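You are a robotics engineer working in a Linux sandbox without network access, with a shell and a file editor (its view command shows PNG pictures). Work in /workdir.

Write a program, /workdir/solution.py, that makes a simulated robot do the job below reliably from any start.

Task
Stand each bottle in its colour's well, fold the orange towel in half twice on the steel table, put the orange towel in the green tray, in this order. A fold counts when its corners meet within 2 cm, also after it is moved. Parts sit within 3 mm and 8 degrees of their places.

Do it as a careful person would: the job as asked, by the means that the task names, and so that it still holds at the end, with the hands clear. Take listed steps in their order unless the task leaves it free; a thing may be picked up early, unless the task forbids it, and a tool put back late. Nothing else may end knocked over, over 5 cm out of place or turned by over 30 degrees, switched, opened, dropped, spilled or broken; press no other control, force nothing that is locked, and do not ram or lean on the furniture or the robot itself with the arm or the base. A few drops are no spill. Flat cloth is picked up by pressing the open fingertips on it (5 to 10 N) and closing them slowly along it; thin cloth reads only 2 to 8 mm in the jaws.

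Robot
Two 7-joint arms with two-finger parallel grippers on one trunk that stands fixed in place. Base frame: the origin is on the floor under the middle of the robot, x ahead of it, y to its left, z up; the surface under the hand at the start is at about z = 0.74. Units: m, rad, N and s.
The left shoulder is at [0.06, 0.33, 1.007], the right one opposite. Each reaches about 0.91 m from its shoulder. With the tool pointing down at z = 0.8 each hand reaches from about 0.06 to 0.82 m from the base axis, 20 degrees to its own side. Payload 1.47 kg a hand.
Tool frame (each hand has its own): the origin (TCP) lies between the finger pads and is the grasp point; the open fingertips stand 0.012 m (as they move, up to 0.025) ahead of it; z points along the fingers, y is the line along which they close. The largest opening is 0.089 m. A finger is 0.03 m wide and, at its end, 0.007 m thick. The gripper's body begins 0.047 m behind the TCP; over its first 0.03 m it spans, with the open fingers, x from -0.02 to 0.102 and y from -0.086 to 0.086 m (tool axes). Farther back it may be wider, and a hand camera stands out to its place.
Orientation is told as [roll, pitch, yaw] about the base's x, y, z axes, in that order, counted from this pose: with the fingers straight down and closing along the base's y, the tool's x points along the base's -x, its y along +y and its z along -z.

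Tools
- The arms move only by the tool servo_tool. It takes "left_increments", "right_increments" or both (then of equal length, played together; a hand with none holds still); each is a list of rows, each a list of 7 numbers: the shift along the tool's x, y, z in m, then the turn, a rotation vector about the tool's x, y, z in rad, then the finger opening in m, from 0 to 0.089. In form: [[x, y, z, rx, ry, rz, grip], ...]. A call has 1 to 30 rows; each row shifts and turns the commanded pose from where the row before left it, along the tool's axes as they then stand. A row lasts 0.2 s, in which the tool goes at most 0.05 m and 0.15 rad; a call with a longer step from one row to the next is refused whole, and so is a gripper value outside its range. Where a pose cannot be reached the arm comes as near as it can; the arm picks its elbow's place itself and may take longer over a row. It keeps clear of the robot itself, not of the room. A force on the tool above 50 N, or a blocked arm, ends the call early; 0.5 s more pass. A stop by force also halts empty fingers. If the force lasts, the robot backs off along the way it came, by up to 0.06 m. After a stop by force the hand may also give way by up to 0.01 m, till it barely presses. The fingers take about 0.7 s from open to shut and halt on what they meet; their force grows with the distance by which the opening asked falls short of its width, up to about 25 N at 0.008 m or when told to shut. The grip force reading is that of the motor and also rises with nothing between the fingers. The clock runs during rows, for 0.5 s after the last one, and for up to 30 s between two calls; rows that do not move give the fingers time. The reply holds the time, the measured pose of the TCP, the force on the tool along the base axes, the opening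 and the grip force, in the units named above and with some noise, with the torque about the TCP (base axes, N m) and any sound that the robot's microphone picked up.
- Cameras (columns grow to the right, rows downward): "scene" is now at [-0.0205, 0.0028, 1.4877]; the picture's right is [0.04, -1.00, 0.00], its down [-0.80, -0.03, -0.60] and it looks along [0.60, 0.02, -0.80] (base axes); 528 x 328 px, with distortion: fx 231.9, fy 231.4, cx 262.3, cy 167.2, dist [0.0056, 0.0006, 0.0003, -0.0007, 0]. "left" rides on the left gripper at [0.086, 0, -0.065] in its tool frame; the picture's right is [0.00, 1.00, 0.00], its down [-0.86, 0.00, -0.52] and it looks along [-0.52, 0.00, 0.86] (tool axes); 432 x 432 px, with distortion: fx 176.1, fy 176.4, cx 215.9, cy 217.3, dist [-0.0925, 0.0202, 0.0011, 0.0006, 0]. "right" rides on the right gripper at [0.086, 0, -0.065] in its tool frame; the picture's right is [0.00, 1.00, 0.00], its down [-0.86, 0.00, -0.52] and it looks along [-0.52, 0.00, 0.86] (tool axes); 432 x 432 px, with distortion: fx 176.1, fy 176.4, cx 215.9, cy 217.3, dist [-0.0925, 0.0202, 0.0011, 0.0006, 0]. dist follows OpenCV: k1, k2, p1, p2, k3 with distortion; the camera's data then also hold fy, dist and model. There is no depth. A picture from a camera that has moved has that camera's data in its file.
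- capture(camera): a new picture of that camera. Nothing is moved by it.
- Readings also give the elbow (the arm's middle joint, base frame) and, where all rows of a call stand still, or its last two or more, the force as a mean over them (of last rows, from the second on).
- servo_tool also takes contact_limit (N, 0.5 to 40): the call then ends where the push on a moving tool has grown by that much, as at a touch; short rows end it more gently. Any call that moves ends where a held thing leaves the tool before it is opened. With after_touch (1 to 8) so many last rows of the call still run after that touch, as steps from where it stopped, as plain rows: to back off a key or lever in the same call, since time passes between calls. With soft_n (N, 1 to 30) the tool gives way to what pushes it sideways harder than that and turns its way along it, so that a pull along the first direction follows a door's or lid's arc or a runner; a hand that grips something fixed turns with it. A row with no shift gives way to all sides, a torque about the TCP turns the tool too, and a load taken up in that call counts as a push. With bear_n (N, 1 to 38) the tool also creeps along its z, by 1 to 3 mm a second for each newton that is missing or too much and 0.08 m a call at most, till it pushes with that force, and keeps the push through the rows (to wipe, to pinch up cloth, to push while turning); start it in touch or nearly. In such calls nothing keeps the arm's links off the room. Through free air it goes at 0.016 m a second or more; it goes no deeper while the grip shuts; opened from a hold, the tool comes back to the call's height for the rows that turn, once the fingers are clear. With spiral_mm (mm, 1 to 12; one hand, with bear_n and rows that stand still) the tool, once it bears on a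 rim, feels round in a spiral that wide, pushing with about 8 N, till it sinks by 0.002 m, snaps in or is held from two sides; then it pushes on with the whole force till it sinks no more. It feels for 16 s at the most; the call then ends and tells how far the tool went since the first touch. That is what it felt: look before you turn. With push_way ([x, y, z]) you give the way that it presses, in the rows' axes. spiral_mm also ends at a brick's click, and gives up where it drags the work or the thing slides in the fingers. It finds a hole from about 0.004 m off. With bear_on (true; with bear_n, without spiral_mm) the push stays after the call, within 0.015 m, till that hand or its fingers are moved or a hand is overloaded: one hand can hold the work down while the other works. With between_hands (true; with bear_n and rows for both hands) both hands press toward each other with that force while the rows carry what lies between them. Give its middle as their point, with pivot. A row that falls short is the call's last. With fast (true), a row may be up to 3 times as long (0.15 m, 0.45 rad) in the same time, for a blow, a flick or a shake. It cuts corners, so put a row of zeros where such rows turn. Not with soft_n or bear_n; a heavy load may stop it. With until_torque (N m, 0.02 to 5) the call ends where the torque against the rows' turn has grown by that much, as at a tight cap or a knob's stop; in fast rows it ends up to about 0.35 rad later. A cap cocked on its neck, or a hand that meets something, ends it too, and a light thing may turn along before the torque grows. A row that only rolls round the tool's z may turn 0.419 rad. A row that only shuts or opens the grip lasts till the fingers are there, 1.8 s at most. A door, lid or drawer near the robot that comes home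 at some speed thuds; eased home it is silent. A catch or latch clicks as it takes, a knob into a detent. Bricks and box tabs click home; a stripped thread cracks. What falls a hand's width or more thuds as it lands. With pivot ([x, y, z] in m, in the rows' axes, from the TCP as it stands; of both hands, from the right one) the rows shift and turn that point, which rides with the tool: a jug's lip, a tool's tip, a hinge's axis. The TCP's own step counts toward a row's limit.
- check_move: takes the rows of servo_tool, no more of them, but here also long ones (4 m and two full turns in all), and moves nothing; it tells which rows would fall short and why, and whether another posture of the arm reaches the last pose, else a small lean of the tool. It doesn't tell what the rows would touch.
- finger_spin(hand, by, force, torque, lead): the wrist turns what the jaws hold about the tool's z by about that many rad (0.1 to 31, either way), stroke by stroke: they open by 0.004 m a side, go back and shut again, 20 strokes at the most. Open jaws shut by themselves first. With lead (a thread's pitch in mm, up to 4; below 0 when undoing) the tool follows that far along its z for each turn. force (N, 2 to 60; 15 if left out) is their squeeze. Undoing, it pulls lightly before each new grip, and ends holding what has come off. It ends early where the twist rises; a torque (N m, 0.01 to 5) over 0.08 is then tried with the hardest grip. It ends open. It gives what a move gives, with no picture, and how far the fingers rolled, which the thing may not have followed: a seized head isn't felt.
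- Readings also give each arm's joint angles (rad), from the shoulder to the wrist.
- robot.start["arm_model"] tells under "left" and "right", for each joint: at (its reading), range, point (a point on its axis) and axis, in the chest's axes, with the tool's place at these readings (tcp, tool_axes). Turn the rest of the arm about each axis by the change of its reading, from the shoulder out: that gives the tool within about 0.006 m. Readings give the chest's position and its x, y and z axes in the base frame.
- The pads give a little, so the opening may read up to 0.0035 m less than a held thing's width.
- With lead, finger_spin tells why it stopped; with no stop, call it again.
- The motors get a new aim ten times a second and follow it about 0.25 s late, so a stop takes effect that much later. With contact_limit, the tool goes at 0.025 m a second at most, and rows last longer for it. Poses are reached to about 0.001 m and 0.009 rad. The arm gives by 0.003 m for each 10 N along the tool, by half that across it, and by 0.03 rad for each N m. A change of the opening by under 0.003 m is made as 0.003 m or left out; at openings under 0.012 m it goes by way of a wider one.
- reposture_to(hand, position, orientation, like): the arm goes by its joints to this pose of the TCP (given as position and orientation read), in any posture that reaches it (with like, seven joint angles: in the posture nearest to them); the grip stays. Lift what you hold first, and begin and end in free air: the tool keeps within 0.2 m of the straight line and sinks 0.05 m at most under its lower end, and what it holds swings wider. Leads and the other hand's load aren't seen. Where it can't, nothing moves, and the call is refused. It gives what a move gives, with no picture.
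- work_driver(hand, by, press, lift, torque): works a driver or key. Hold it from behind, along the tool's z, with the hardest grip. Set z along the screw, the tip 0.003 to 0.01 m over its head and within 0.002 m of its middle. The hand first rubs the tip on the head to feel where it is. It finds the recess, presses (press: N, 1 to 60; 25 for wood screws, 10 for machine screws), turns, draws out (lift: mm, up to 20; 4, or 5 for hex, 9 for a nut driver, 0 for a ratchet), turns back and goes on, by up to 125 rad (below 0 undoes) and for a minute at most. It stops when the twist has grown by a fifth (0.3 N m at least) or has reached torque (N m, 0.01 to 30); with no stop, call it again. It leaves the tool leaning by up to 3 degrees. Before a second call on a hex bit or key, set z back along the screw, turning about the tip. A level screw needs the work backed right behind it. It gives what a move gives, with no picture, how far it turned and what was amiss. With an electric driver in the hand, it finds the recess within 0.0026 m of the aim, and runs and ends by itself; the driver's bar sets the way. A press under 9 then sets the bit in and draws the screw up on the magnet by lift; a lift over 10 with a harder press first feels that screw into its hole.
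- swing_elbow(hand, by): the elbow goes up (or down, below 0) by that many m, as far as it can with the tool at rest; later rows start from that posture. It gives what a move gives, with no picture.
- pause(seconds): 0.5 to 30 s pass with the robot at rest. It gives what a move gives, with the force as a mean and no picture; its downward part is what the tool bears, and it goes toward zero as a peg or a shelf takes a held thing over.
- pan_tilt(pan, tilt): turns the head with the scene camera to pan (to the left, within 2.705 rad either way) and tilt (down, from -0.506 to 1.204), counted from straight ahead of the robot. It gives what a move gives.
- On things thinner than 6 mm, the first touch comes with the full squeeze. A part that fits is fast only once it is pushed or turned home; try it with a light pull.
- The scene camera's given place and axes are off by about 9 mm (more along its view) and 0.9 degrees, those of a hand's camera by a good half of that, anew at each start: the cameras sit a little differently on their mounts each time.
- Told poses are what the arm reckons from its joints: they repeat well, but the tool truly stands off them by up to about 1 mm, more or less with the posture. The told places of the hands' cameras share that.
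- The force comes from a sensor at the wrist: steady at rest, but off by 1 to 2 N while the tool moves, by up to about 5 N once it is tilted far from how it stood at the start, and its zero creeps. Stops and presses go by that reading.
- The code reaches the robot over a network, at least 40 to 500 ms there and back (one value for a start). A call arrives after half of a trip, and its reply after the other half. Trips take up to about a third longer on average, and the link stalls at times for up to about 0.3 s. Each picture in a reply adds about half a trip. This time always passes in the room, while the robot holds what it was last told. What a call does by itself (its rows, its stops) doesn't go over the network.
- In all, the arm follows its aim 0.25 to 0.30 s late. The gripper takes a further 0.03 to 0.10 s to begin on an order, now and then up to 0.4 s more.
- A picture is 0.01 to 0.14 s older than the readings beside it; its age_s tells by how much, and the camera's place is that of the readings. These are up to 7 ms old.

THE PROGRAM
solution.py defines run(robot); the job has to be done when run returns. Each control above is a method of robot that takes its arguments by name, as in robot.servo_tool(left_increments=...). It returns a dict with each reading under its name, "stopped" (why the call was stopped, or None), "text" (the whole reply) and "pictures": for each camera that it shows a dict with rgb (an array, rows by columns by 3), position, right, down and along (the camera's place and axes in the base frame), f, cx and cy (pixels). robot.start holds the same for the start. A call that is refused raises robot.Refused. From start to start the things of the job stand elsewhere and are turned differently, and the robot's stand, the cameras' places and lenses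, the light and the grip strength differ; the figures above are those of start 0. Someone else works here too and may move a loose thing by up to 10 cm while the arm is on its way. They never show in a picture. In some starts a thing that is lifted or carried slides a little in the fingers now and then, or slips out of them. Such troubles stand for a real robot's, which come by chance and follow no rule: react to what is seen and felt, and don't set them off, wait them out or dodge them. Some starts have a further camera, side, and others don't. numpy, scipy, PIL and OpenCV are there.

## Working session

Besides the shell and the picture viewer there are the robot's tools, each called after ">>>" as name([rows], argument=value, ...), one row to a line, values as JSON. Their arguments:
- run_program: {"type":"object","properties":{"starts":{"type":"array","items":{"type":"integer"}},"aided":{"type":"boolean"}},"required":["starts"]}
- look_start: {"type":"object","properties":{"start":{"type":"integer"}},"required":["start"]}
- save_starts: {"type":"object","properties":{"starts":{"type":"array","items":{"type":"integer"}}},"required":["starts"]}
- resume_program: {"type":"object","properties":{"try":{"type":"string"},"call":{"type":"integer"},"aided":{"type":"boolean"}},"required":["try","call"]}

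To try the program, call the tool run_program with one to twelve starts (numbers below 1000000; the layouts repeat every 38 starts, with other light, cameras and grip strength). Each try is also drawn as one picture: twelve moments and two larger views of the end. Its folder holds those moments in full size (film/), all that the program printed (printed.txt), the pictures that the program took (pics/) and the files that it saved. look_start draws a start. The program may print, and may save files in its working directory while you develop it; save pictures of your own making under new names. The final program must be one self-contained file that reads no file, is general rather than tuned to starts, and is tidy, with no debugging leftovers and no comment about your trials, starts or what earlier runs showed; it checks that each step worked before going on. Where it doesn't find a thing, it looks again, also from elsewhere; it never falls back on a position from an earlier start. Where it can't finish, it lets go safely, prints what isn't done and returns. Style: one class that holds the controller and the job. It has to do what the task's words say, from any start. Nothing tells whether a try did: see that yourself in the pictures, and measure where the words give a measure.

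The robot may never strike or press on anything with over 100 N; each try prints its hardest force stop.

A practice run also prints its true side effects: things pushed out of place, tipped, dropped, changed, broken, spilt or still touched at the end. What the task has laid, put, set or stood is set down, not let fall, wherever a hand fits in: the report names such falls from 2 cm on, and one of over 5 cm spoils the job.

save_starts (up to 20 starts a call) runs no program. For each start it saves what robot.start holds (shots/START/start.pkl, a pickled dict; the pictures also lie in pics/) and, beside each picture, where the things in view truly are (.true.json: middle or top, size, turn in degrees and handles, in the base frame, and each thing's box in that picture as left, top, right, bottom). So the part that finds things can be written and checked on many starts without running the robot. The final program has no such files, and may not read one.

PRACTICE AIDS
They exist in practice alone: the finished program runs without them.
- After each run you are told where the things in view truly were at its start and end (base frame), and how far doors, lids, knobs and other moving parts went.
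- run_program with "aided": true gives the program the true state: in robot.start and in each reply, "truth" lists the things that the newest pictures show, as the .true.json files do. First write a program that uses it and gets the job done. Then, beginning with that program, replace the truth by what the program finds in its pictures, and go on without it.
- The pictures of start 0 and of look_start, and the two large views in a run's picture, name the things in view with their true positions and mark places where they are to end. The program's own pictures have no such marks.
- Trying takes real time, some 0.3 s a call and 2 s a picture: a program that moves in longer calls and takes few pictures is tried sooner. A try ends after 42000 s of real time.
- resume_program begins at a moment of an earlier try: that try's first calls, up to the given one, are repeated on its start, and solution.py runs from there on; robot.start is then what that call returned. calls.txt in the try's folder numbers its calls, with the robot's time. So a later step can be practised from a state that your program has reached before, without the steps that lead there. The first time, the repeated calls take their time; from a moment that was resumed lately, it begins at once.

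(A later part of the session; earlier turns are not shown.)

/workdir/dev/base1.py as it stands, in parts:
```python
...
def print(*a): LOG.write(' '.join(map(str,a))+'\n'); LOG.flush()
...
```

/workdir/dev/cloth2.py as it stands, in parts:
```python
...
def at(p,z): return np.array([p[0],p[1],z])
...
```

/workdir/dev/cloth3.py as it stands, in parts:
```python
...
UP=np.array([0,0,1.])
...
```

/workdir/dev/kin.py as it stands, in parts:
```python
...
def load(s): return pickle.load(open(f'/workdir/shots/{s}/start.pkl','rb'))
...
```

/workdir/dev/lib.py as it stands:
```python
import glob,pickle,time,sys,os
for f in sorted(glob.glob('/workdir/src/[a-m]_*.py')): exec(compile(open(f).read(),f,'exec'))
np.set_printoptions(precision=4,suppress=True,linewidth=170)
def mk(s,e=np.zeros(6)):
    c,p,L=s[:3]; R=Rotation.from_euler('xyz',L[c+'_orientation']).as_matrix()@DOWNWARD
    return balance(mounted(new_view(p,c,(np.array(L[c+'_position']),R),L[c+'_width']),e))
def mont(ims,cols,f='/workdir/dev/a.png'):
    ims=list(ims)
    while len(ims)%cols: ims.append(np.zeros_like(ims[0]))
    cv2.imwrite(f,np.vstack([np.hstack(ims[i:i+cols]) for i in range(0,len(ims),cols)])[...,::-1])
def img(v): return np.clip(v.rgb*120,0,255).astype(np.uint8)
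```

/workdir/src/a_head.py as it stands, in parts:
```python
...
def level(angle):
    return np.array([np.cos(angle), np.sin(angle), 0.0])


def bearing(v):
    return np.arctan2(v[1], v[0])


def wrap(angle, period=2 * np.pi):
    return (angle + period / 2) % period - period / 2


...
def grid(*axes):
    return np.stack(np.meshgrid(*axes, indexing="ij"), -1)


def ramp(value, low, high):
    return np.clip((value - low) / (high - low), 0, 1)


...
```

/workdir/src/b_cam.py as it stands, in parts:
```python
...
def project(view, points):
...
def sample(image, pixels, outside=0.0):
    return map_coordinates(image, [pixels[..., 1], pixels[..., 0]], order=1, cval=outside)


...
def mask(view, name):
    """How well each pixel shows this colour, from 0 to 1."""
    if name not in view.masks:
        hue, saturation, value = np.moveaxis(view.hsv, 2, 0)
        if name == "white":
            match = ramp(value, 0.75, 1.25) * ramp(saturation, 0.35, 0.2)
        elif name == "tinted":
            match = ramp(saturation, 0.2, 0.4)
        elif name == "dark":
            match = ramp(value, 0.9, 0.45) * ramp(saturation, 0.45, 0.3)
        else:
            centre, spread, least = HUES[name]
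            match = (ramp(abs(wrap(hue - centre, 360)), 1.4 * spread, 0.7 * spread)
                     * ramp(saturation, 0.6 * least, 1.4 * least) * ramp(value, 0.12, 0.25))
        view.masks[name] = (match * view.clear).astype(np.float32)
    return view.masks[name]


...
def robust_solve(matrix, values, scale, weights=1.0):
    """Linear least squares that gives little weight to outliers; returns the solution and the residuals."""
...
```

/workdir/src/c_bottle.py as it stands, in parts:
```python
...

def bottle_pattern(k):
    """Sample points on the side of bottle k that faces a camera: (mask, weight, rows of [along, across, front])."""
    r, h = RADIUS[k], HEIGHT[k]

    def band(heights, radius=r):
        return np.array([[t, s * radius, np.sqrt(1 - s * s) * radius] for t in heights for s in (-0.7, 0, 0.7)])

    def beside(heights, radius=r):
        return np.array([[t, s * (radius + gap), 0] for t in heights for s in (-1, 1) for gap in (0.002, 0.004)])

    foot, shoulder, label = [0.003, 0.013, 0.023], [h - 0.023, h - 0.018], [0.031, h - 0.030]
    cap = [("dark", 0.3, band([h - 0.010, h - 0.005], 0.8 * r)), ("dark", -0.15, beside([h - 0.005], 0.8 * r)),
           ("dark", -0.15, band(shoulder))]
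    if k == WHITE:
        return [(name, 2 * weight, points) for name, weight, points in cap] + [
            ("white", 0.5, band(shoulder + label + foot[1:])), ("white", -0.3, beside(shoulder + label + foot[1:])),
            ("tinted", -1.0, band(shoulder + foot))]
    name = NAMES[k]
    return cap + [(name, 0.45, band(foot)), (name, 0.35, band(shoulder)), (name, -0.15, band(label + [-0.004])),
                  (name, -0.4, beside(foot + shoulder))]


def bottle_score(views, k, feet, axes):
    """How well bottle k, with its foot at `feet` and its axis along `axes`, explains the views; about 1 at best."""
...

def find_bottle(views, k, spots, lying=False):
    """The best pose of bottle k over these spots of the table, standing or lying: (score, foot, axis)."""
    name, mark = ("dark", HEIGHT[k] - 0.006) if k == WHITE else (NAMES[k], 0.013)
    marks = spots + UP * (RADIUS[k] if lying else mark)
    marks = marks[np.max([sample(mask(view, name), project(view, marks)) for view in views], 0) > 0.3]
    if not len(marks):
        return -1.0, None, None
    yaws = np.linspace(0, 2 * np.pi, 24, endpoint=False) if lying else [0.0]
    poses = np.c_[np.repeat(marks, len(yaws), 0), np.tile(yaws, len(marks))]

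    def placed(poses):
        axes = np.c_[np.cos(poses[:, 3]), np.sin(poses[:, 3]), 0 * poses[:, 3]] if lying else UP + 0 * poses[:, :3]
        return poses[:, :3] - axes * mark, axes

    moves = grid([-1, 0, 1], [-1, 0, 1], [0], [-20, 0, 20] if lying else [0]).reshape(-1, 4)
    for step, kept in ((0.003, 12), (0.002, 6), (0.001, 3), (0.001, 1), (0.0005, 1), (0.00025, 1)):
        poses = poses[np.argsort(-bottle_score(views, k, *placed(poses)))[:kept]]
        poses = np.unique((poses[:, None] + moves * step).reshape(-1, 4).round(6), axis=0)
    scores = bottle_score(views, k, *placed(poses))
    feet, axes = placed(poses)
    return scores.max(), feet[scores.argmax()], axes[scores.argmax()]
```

```bash
cd /workdir/dev; cat > t10.py <<'EOF'
from lib import *
cal=pickle.load(open('cal14.pkl','rb')); ims=[]
for st in ('498','503','504','523'):
    S=pickle.load(open(f'/workdir/runs/014_start{st}/shots.pkl','rb')); th={t['name']:t for s in S[:4] for t in s[3]}; rack,M=cal[st]
    V=[mk(S[i],M[S[i][0]]) for i in (1,2,3,4)]
    spots=grid(np.arange(rack[0]-.39,rack[0]+.2,.004),np.arange(rack[1]-.6,rack[1]+.62,.004),[TABLE]).reshape(-1,3)
    spots=spots[(spots[:,0]<rack[0]-.045)|(spots[:,1]>rack[1]+.2)]
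    k=WHITE; c=at(th['white care bottle']['centre'],TABLE); sc,f,a=find_bottle(V[:3],k,spots)
    print(st,f-rack[:3],[round(bottle_score([v],k,f[None],a[None])[0],2) for v in V],[round(bottle_score([v],k,c[None],a[None])[0],2) for v in V])
    for v in V:
        im=img(v).copy()
        for p,col in((f,(255,0,0)),(c,(0,255,0))):
            u=project(v,np.array([p,p+UP*HEIGHT[k]])).astype(int); cv2.circle(im,tuple(u[0]),2,col,-1); cv2.circle(im,tuple(u[1]),2,col,-1)
        ims.append(im[:260])
mont(ims,4)
EOF
python3 t10.py
```

```text
498 [ 0.1638  0.215  -0.0289] [np.float64(0.0), np.float64(0.0), np.float64(0.82), np.float64(0.58)] [np.float64(0.8), np.float64(0.68), np.float64(0.84), np.float64(0.74)]
503 [ 0.1652  0.2028 -0.03  ] [np.float64(0.0), np.float64(0.0), np.float64(0.83), np.float64(0.55)] [np.float64(0.66), np.float64(0.84), np.float64(0.3), np.float64(0.69)]
504 [ 0.087   0.2455 -0.0303] [np.float64(0.78), np.float64(0.59), np.float64(0.85), np.float64(0.65)] [np.float64(0.46), np.float64(0.6), np.float64(0.12), np.float64(0.85)]
523 [ 0.064   0.22   -0.0308] [np.float64(0.0), np.float64(0.0), np.float64(0.79), np.float64(0.69)] [np.float64(0.54), np.float64(0.65), np.float64(0.18), np.float64(0.78)]
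```

View /workdir/dev/a.png

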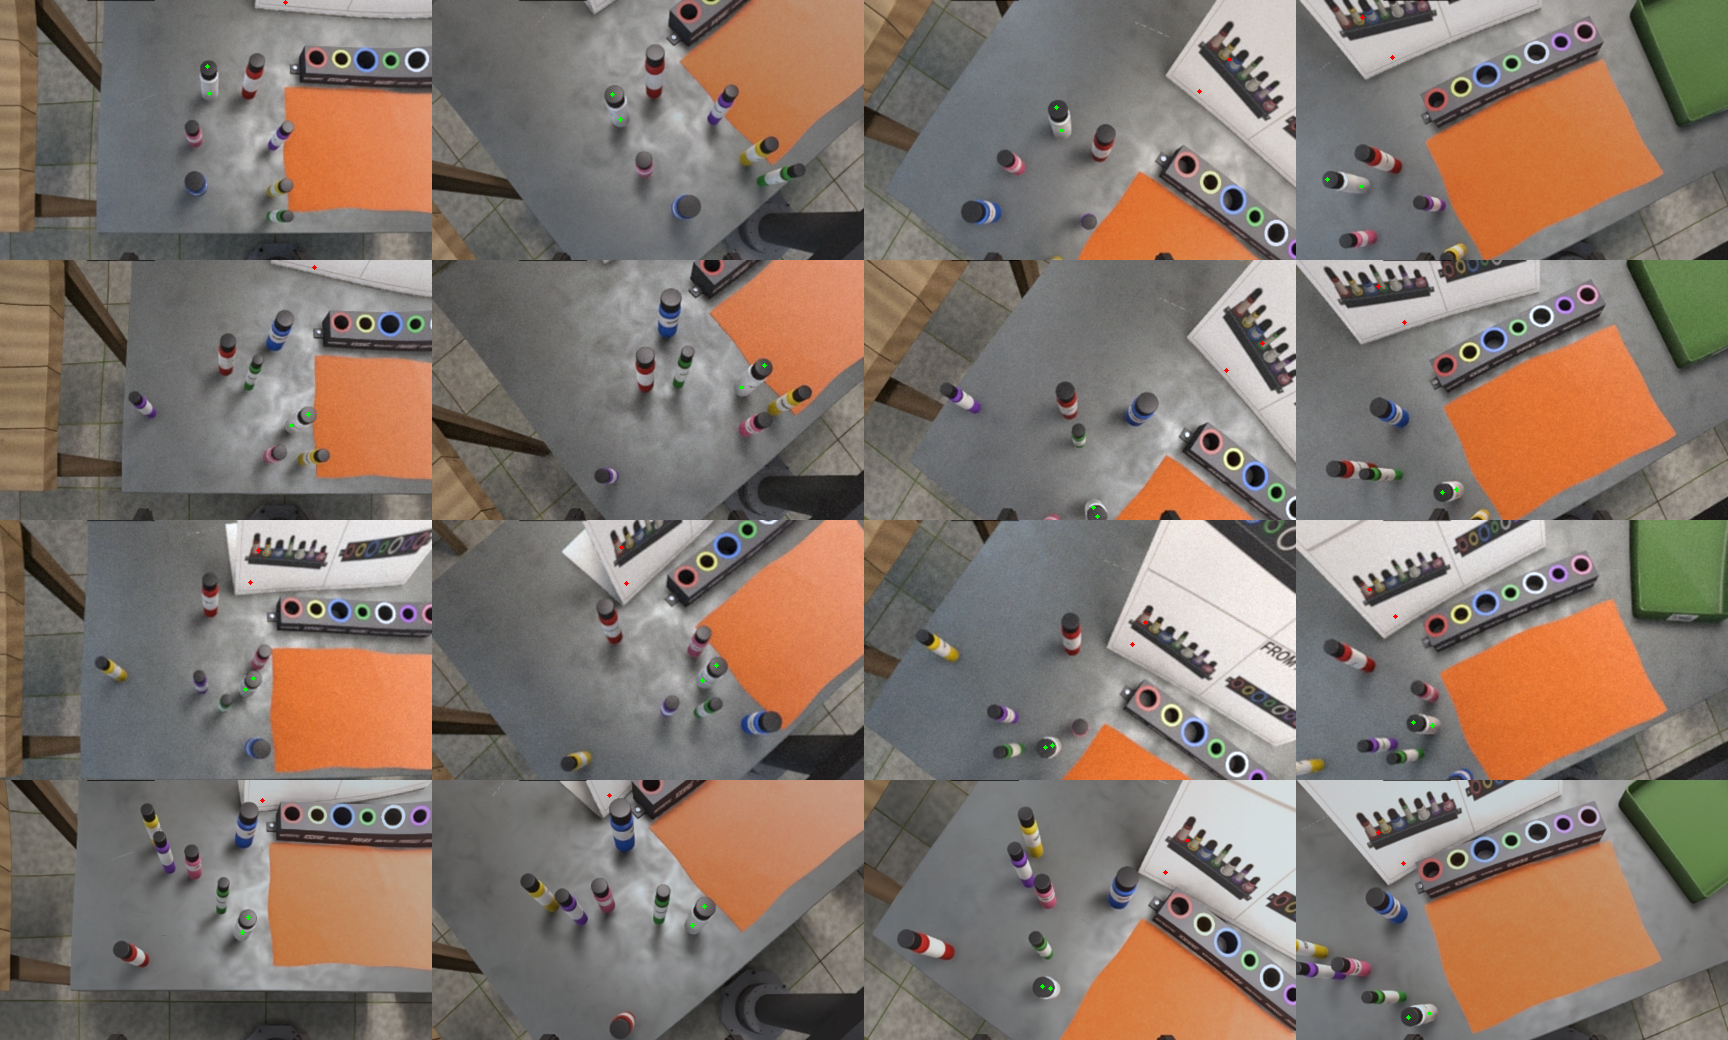

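```bash
cd /workdir/dev; python3 - <<'EOF'
p='/workdir/src/c_bottle.py'; s=open(p).read()
a=s.index('def bottle_pattern'); b=s.index('def find_bottle')
s=s[:a]+'''def bottle_match(view, k, feet, frames):
    """How well one view shows bottle k; each frame's rows are its axis, across it, and toward the camera."""
    r, h = RADIUS[k], HEIGHT[k]

    def seen(name, points):
        return sample(mask(view, name), project(view, feet[:, None] + np.array(points) @ frames)).mean(1)

    def band(heights, radius=r):
        return [[t, s * radius, np.sqrt(1 - s * s) * radius] for t in heights for s in (-0.7, 0, 0.7)]

    def beside(heights, radius=r, sides=(-1, 1)):
        return [[t, s * (radius + gap), 0] for t in heights for s in sides for gap in (0.002, 0.004)]

    foot, shoulder, label = [0.003, 0.013, 0.023], [h - 0.023, h - 0.018], [0.031, h - 0.030]
    around = [beside([h - 0.008, h], 0.8 * r + 0.001, [side]) for side in (-1, 1)]
    around += [band(shoulder), [[h + 0.004, s * 0.5 * r, -0.8 * r - 0.003] for s in (-1, 0, 1)]]
    cap = seen("dark", band([h - 0.010, h - 0.005], 0.8 * r)) - np.max([seen("dark", p) for p in around], 0)
    if k == WHITE:
        body = shoulder + label + foot[1:]
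        return (cap * (0.5 + 0.5 * seen("white", band(body))) + 0.3 * seen("white", band(body))
                - 0.3 * seen("white", beside(body)) - seen("tinted", band(shoulder + foot)))
    name = NAMES[k]
    return (0.3 * cap + 0.45 * seen(name, band(foot)) + 0.35 * seen(name, band(shoulder))
            - 0.15 * seen(name, band(label + [-0.004])) - 0.4 * seen(name, beside(foot + shoulder)))


def bottle_score(views, k, feet, axes):
    """How well bottle k, with its foot at `feet` and its axis along `axes`, explains the views; about 1 at best."""
    total, weights = 0, 0
    for view in views:
        sight = view.at - feet - axes * HEIGHT[k] / 2
        across = np.cross(sight / np.linalg.norm(sight, axis=1, keepdims=True), axes)
        sidelong = np.linalg.norm(across, axis=1)
        across /= sidelong[:, None] + 1e-9
        frames = np.stack([axes, across, np.cross(axes, across)], 1)
        ends = project(view, feet[:, None] + np.array([[0, 0, RADIUS[k]], [HEIGHT[k], 0, 0]]) @ frames)
        weight = sample(view.clear, ends).min(1) * ramp(sidelong, 0.1, 0.5)
        total, weights = total + weight * bottle_match(view, k, feet, frames), weights + weight
    return total / np.maximum(weights, min(0.5 * len(views), 1.6))


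'''+s[b:]
open(p,'w').write(s)
EOF
cat > t9.py <<'EOF'
from lib import *
cal=pickle.load(open('cal14.pkl','rb'))
for sel in ([1,2,3,4],[1,2,3]):
  print(sel)
  for d in sorted(glob.glob('/workdir/runs/014_*')):
    S=pickle.load(open(d+'/shots.pkl','rb')); th={t['name']:t for s in S[:4] for t in s[3]}; rack,M=cal[d[-3:]]
    V=[mk(S[i],M[S[i][0]]) for i in sel]; t=time.time(); out=[]
    spots=grid(np.arange(rack[0]-.39,rack[0]+.2,.004),np.arange(rack[1]-.6,rack[1]+.62,.004),[TABLE]).reshape(-1,3)
    spots=spots[(spots[:,0]<rack[0]-.045)|(spots[:,1]>rack[1]+.2)]
    for k,n in enumerate(NAMES):
        c=at(th[n+' care bottle']['centre'],TABLE); sc,f,a=find_bottle(V,k,spots)
        ly=find_bottle(V,k,spots[np.linalg.norm(spots-c,axis=1)>.03])[0]
        out.append('%.2f/%5.2f%3d%3d'%(sc,ly,*np.round((f-c)[:2]*1000)) if f is not None else '       none      ')
    print(d[-3:],'|'.join(out),'%.1f'%(time.time()-t), 'lying white %.2f'%find_bottle(V,WHITE,spots,True)[0] if len(sel)>3 else '', '%.1f'%(time.time()-t))
EOF
python3 t9.py
```

```text
[1, 2, 3, 4]
494 0.90/ 0.08  1  0|0.50/ 0.07  1 -1|0.96/ 0.16  0  0|0.97/ 0.13  1  1|1.04/ 0.23  1  0|0.98/ 0.08  1  1|0.99/ 0.16  2  0 0.8 lying white 0.25 3.3
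498 0.95/ 0.10  1 -1|0.74/ 0.09  1 -2|0.68/ 0.21  0  0|0.82/ 0.09  0 -1|0.97/ 0.89  0 -1|0.85/ 0.13  0  0|0.84/ 0.04  1  0 0.8 lying white 0.31 3.6
500 0.94/ 0.11  0  1|0.85/ 0.08  2  1|0.87/ 0.16  0  0|0.86/ 0.07  1  1|0.54/ 0.23  0  1|0.78/ 0.11  0  0|0.87/ 0.14  1  2 0.9 lying white 0.46 5.9
503 0.87/ 0.09  1  1|0.83/ 0.11  0  0|0.98/ 0.15  2  1|0.80/ 0.08  1  2|0.89/ 0.87  1  1|0.93/ 0.08  0  1|0.80/-1.00  0  1 0.8 lying white 0.34 3.9
504 0.86/ 0.10  1  0|0.87/ 0.15  1  2|0.78/ 0.13 -1 -1|0.60/ 0.08 -1  0|0.68/ 0.62 -1 -1|0.80/ 0.13  0  1|0.69/ 0.01  1 -2 0.9 lying white 0.36 4.2
507 0.79/ 0.10 -1  0|0.75/ 0.07  0  1|0.85/ 0.14 -1  0|0.95/ 0.23  0  0|0.88/ 0.15  0  1|0.97/ 0.09  1  1|0.85/ 0.11  0 -1 0.9 lying white 0.36 4.1
510 0.96/ 0.10  3  2|0.83/ 0.06  2  2|0.77/ 0.10  2  2|0.80/ 0.16  3  0|0.93/ 0.28  1  2|0.91/ 0.10  2  1|0.50/ 0.06  1  2 0.8 lying white 0.39 4.1
513 0.88/ 0.14 -1  1|0.93/ 0.11  0  0|0.73/ 0.19 -1  1|0.54/ 0.09  1  0|0.86/ 0.37 -1  0|0.97/ 0.12  1  1|0.80/ 0.05  0  0 0.8 lying white 0.43 3.6
515 0.81/ 0.08 -1  0|0.75/ 0.06  1  0|0.97/ 0.15  1 -2|0.94/ 0.16  1 -1|0.84/ 0.30  0 -2|0.84/ 0.09  0 -1|0.95/ 0.06  1  0 0.8 lying white 0.39 3.9
520 0.78/ 0.09  0  1|0.94/ 0.10  1  1|0.85/ 0.15  0  1|0.79/ 0.15  0  1|0.98/ 0.15  1  1|0.99/ 0.11  0  1|0.78/ 0.12  1  1 0.9 lying white 0.35 4.5
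523 0.90/ 0.12  1  2|0.83/ 0.17  3  0|0.84/ 0.14  2 -1|0.80/ 0.07  2  1|0.84/ 0.84319-42|0.97/ 0.07  2  0|0.92/ 0.15  3  1 0.9 lying white 0.42 4.9
527 0.93/ 0.16  1  0|0.62/ 0.09  1  1|0.77/ 0.14  0 -1|0.73/ 0.11  1 -1|0.64/ 0.21  1  1|0.78/ 0.08  0  0|0.59/ 0.12 -1  0 1.2 lying white 0.44 8.2
[1, 2, 3]
494 0.87/ 0.18  1  0|0.53/ 0.15  1 -1|0.96/ 0.15  0  0|0.93/ 0.13  1  1|1.03/ 0.27  1  0|0.95/ 0.11  1  1|0.96/ 0.16  2  0 0.6  0.6
498 0.93/ 0.13  1 -1|0.78/ 0.12  1 -2|0.71/ 0.22  0  0|0.85/ 0.09  0 -1|0.97/ 0.65  0 -1|0.91/ 0.18  0 -1|0.76/ 0.15  1  0 0.6  0.6
500 0.97/ 0.17  0  0|0.85/ 0.08  2  1|0.87/ 0.17  0  0|0.88/ 0.09  1  0|0.54/ 0.22  0  1|0.88/ 0.14  0 -1|0.92/ 0.08  1  1 0.6  0.6
503 0.93/ 0.13  1  1|0.88/ 0.12  0 -1|0.99/ 0.18  2  1|0.78/ 0.12  1  1|0.90/ 0.65  1  1|0.93/ 0.08  0  1|0.80/-1.00  0  1 0.6  0.6
504 0.80/ 0.17  1  0|0.87/ 0.15  1  2|0.83/ 0.21 -2 -3|0.56/ 0.10 -2 -1|0.65/ 0.69266-35|0.66/ 0.09  0  1|0.77/ 0.01  1 -2 0.6  0.6
507 0.83/ 0.11 -1 -1|0.80/ 0.09  0  1|0.89/ 0.18 -1  0|0.95/ 0.26  0  0|0.84/ 0.18  1  2|0.93/ 0.13  1  0|0.92/ 0.17  0 -1 0.6  0.6
510 0.96/ 0.14  2  2|0.81/ 0.08  2  1|0.77/ 0.10  2  2|0.80/ 0.18  3  0|1.04/ 0.18  1  2|0.97/ 0.13  2  1|0.50/ 0.11  1  2 0.7  0.7
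513 0.93/ 0.15 -1  0|0.95/ 0.15  0  0|0.78/ 0.17 -1  1|0.48/ 0.07  0 -1|0.91/ 0.14 -1  0|0.95/ 0.18  0  0|0.81/ 0.12 -1  0 0.6  0.6
515 0.78/ 0.11 -1  0|0.79/ 0.07  0 -1|0.99/ 0.18  1 -2|0.91/ 0.13  1 -1|0.75/ 0.29  0 -1|0.80/-1.00  0 -1|0.95/ 0.11  1 -1 0.6  0.6
520 0.78/ 0.14  0  1|0.94/ 0.10  1  1|0.84/ 0.15  0  1|0.75/ 0.14  0  1|0.96/ 0.14  0  1|0.97/ 0.14  0  1|0.70/ 0.03  1  1 0.6  0.6
523 0.90/ 0.09  1  2|0.83/ 0.17  3  0|0.84/ 0.17  2 -1|0.76/ 0.14  1  1|0.69/ 0.57 -1  1|0.97/ 0.07  2  0|0.92/ 0.14  2  1 0.6  0.6
527 0.92/ 0.25  1  0|0.59/ 0.08  1  1|0.77/ 0.20  0 -1|0.68/ 0.15  0 -2|0.64/ 0.30  1  1|0.78/ 0.13  0 -1|0.67/ 0.14 -1 -2 0.6  0.6
```

```bash
cd /workdir/dev; python3 - <<'EOF'
p='/workdir/src/c_bottle.py'; s=open(p).read()
a=s.index('        body = shoulder + label'); b=s.index('    name = NAMES[k]\n    return (0.3')
s=s[:a]+'''        body = shoulder + label + foot[1:]
        printed = np.min([seen("paper", beside(foot + label, r + 0.003, [side])) for side in (-1, 1)], 0)
        return (cap * (0.5 + 0.5 * seen("white", band(body))) * (1 - printed) + 0.3 * seen("white", band(body))
                - 0.3 * seen("white", beside(body)) - seen("tinted", band(shoulder + foot)))
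'''+s[b:]
open(p,'w').write(s)
p='/workdir/src/b_cam.py'; s=open(p).read()
s=s.replace('''        elif name == "tinted":
''','''        elif name == "paper":
            match = ramp(value, 1.15, 1.45) * ramp(saturation, 0.35, 0.2)
        elif name == "tinted":
''')
open(p,'w').write(s)
EOF
cat > t9.py <<'EOF'
from lib import *
cal=pickle.load(open('cal14.pkl','rb'))
for d in sorted(glob.glob('/workdir/runs/014_*')):
    S=pickle.load(open(d+'/shots.pkl','rb')); th={t['name']:t for s in S[:4] for t in s[3]}; rack,M=cal[d[-3:]]; out=[]
    for sel in ([1,2,3,4],[1,2,3],[3,4]):
        V=[mk(S[i],M[S[i][0]]) for i in sel]; t=time.time()
        spots=grid(np.arange(rack[0]-.39,rack[0]+.2,.004),np.arange(rack[1]-.6,rack[1]+.62,.004),[TABLE]).reshape(-1,3)
        spots=spots[(spots[:,0]<rack[0]-.045)|(spots[:,1]>rack[1]+.2)]
        k=WHITE
        c=at(th['white care bottle']['centre'],TABLE); sc,f,a=find_bottle(V,k,spots)
        ly=find_bottle(V,k,spots[np.linalg.norm(spots-c,axis=1)>.04])[0]
        out.append('%.2f/%5.2f%3d%3d'%(sc,ly,*np.round((f-c)[:2]*1000)) if f is not None else '       none      ')
    print(d[-3:],' | '.join(out))
EOF
python3 t9.py
```

```text
494 1.04/ 0.23  1  0 | 1.03/ 0.27  1  0 | 1.10/ 0.37  1  0
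498 0.92/ 0.34  0 -1 | 0.90/ 0.15  0 -1 | 1.02/ 0.55  1 -1
500 0.54/ 0.21  0  1 | 0.54/ 0.22  0  1 | 0.62/ 0.35 -1  7
503 0.79/ 0.29  1  1 | 0.77/ 0.20  1  1 | 0.72/ 0.47  1  2
504 0.65/ 0.23 -1 -1 | 0.54/ 0.23 -1 -1 | 0.80/ 0.36 -1  1
507 0.76/ 0.15  0  2 | 0.67/ 0.18  1  2 | 0.85/ 0.27  0  1
510 0.93/ 0.28  1  2 | 1.04/ 0.16  1  2 | 0.89/ 0.44  1  2
513 0.86/ 0.37 -1  0 | 0.91/ 0.14 -1  0 | 0.86/ 0.59 -1  0
515 0.84/ 0.29  0 -2 | 0.75/ 0.29  0 -1 | 0.95/ 0.46  0 -2
520 0.93/ 0.13  1  0 | 0.89/ 0.14  0  1 | 1.00/ 0.24  1  0
523 0.49/ 0.32  1  0 | 0.38/ 0.20 -1  1 | 0.75/ 0.51  1  0
527 0.64/ 0.19  1  1 | 0.64/ 0.24  1  1 | 0.74/ 0.30  2  4
```

```bash
cd /workdir/dev; cat > ../src/d_cloth.py <<'EOF'

# ---------------------------------------------------------------- the towel and the tray

def outline(views, name, z, rack, least=0.004):
    """The rectangle round the largest patch of this colour on the table, seen on the plane at height z.

    Its axis u points away from the robot and v to the left; `whole` tells that no part of it is out of sight.
    """
    step = 0.002
    plane = grid(rack[0] + np.arange(-0.45, 0.25, step), rack[1] + np.arange(-0.63, 0.63, step), [z])[:, :, 0]
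    pixels = [project(view, plane) for view in views]
    seen = sum(sample(view.clear, uv) for view, uv in zip(views, pixels))
    patch = sum(sample(mask(view, name), uv) for view, uv in zip(views, pixels)) > 0.5 * np.maximum(seen, 0.5)
    patch = cv2.morphologyEx(patch.astype(np.uint8), cv2.MORPH_OPEN, np.ones((2, 2)), anchor=(1, 1))
    contours = cv2.findContours(patch, cv2.RETR_EXTERNAL, cv2.CHAIN_APPROX_NONE)[0]
    contour = max(contours, key=lambda c: cv2.contourArea(cv2.convexHull(c)), default=None)
    if contour is None or cv2.contourArea(cv2.convexHull(contour)) * step ** 2 < least:
        return None
    columns, rows = contour[:, 0].T
    border = plane[rows, columns]
    hidden = maximum_filter(seen < 0.5, 7)[rows, columns]
    angle = wrap(-np.radians(cv2.minAreaRect(contour)[2]), np.pi / 2)
    for _ in range(2):
        u, v = level(angle), level(angle + np.pi / 2)
        local = border @ np.array([u, v]).T
        low, high = np.percentile(local, [4, 96], axis=0)
        middle, size = (low + high) / 2, high - low
        local -= middle
        side = (abs(local) - size / 2).argmax(1)
        sign = np.sign(local[np.arange(len(side)), side])
        along = local[np.arange(len(side)), 1 - side] * (1 - 2 * side)
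        terms = np.c_[side == 0, side == 1, (side == 0) * sign, (side == 1) * sign, -along]
        shown = ~hidden if (~hidden).sum() > 20 else hidden
        gaps = local[np.arange(len(side)), side] - sign * size[side] / 2
        change = robust_solve(terms[shown], gaps[shown], 0.003)[0]
        centre = at((middle[0] + change[0]) * u + (middle[1] + change[1]) * v, TABLE)
        size, angle = size + 2 * change[2:4] + step, angle + change[4]
    return SimpleNamespace(centre=centre, u=level(angle), v=level(angle + np.pi / 2), size=size, border=border,
                           whole=hidden.mean() < 0.03, fill=cv2.contourArea(contour) * step ** 2 / size.prod())


def towel_edge(view, point, outward, thickness, span=0.03):
    """The point of the towel's edge on the line through `point` along `outward`; None if it isn't seen."""
    offsets = np.arange(-span, span + 1e-9, 0.0005)
    lines = at(point, TABLE + thickness) + np.outer(np.linspace(-0.012, 0.012, 7), np.cross(UP, outward))
    pixels = project(view, lines[:, None] + outward * offsets[:, None])
    orange = sample(mask(view, "towel"), pixels) > 0.5
    last = len(offsets) - 1 - orange[:, ::-1].argmax(1)
    near = abs(np.arange(len(offsets)) - last[:, None]) <= 10
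    redness = np.where(near, sample(view.rgb[..., 0] - view.rgb[..., 2], pixels), np.nan)
    half = (np.nanmax(redness, 1) + np.nanmin(redness, 1)) / 2
    found = offsets[last] + ((redness > half[:, None]).sum(1) - 10.5) * 0.0005
    good = (last > 10) & (last < len(offsets) - 11) & (np.where(near, sample(view.clear, pixels), 1).min(1) > 0.5)
    return at(point + outward * np.median(found[good]), TABLE) if good.sum() >= 3 else None

EOF
cat > t11.py <<'EOF'
from lib import *
cal=pickle.load(open('cal14.pkl','rb'))
for d in sorted(glob.glob('/workdir/runs/014_*')):
    S=pickle.load(open(d+'/shots.pkl','rb')); th={t['name']:t for s in S[:4] for t in s[3]}; rack,M=cal[d[-3:]]
    v=mk(S[0],M['right']); o=outline([v],'tray',TABLE+.03,rack); tr=th['tray']
    print(d[-3:],'tray',np.round((o.centre-tr['top'])[:2]*1000),'%.1f'%wrap(np.degrees(bearing(o.u))-tr['yaw'],90),np.round(o.size*1000),o.whole,'%.2f'%o.fill,end=' ')
    v=mk(S[12],M['right']); o=outline([v],'towel',TABLE+.002,rack); C=np.array(th['orange towel']['own_corners'])
    print('towel',np.round((o.centre-C.mean(0))[:2]*1000),np.round(o.size*1000),o.whole,'%.2f'%o.fill,end=' ')
    e=[]
    for c,(i,j) in zip(C,((-1,-1),(1,-1),(1,1),(-1,1))):
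        g=o.centre+i*o.u*o.size[0]/2+j*o.v*o.size[1]/2
        a=towel_edge(v,g-j*o.v*.02,i*o.u,.002); b=towel_edge(v,g-i*o.u*.02,j*o.v,.002)
        e.append([int((a-c)@o.u*1000*i) if a is not None else None,int((b-c)@o.v*1000*j) if b is not None else None])
    print(e,'mid',[int(((C[i]+C[i+1])/2-towel_edge(v,o.centre+j*o.v*.21,j*o.v,.002))@o.v*1000*j) for i,j in((0,-1),(2,1))])
    v=mk(S[13],M['right']); o=outline([v],'towel',TABLE+.004,rack); C=np.array([t for t in S[13][3] if 'towel' in t['name']][0]['own_corners'])
    print('      strip',np.round(o.size*1000),o.whole,'%.2f'%o.fill,np.round(((C-o.centre)@np.array([o.u,o.v]).T-o.size/2*[[1,-1],[1,-1],[1,1],[1,1]])*1000).astype(int).tolist())
EOF
python3 t11.py
```

```text
494 tray [2. 2.] -0.3 [280. 220.] True 0.98 towel [7. 7.] [279. 418.] True 0.99 [[0, -2], [2, -2], [1, 0], [-1, 0]] mid [8, -6]
      strip [139. 418.] True 0.99 [[-13, -10], [-6, -5], [-9, -1], [-12, -6]]
498 tray [1. 1.] -0.2 [280. 220.] True 0.98 towel [7. 5.] [280. 418.] True 0.99 [[1, -2], [2, 0], [2, -2], [-2, 0]] mid [6, -4]
      strip [138. 418.] True 0.99 [[-10, -9], [-6, -4], [-10, 0], [-13, -5]]
500 tray [-4.  3.] 0.3 [285. 220.] True 0.98 towel [3. 9.] [279. 419.] True 1.00 [[4, -5], [-1, -3], [0, 1], [1, 2]] mid [10, -9]
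      strip [139. 420.] True 0.99 [[-10, -13], [-3, -7], [-8, -5], [-10, -11]]
503 tray [1. 3.] 0.0 [283. 220.] True 0.98 towel [7. 8.] [280. 419.] True 1.00 [[0, -3], [2, -2], [2, 0], [-1, 0]] mid [9, -7]
      strip [139. 419.] True 0.99 [[-12, -12], [-5, -6], [-9, -3], [-9, -9]]
504 tray [2. 3.] -0.0 [282. 221.] True 0.98 towel [6. 8.] [279. 419.] True 0.99 [[1, -4], [1, -3], [2, 1], [0, 0]] mid [8, -7]
      strip [138. 419.] True 0.99 [[-12, -13], [-6, -7], [-9, -2], [-10, -8]]
507 tray [0. 3.] 0.2 [281. 220.] True 0.98 towel [5. 9.] [280. 420.] True 0.99 [[1, -4], [0, -4], [0, 2], [0, 1]] mid [9, -8]
      strip [139. 419.] True 0.99 [[-12, -10], [-4, -6], [-7, -4], [-9, -9]]
510 tray [2. 3.] -0.5 [282. 221.] True 0.98 towel [8. 9.] [282. 422.] True 1.00 [[1, -4], [2, -2], [5, 2], [0, 4]] mid [8, -10]
      strip [139. 423.] True 0.99 [[-11, -11], [-5, -5], [-10, -7], [-13, -11]]
513 tray [-0.  3.] -0.2 [281. 223.] True 0.98 towel [5. 8.] [280. 421.] False 0.99 [[None, -2], [0, -2], [1, 2], [1, 1]] mid [8, -8]
      strip [139. 420.] True 0.99 [[-12, -11], [-5, -5], [-7, -3], [-10, -9]]
515 tray [0. 2.] 0.1 [280. 220.] False 0.97 towel [7. 6.] [279. 419.] False 0.99 [[3, -3], [0, 0], [2, -1], [None, 0]] mid [6, -6]
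      strip [138. 419.] True 1.00 [[-10, -10], [-5, -4], [-9, -1], [-13, -7]]
520 tray [0. 2.] -0.1 [282. 221.] True 0.98 towel [4. 8.] [280. 420.] True 0.99 [[3, -3], [0, -2], [0, 1], [1, 1]] mid [8, -7]
      strip [139. 420.] True 1.00 [[-11, -11], [-3, -4], [-9, -2], [-10, -7]]
523 tray [-2.  1.] -0.2 [286. 221.] True 0.98 towel [5. 7.] [279. 418.] True 1.00 [[4, -3], [0, 0], [2, 0], [0, 2]] mid [7, -8]
      strip [139. 421.] True 0.99 [[-8, -10], [-3, -5], [-10, -3], [-10, -9]]
527 tray [-2.  3.] -0.2 [285. 220.] True 0.98 towel [6. 8.] [280. 419.] True 0.99 [[1, -2], [1, -1], [2, 0], [0, 0]] mid [7, -7]
      strip [139. 420.] True 0.99 [[-9, -10], [-3, -4], [-9, -2], [-10, -7]]
```

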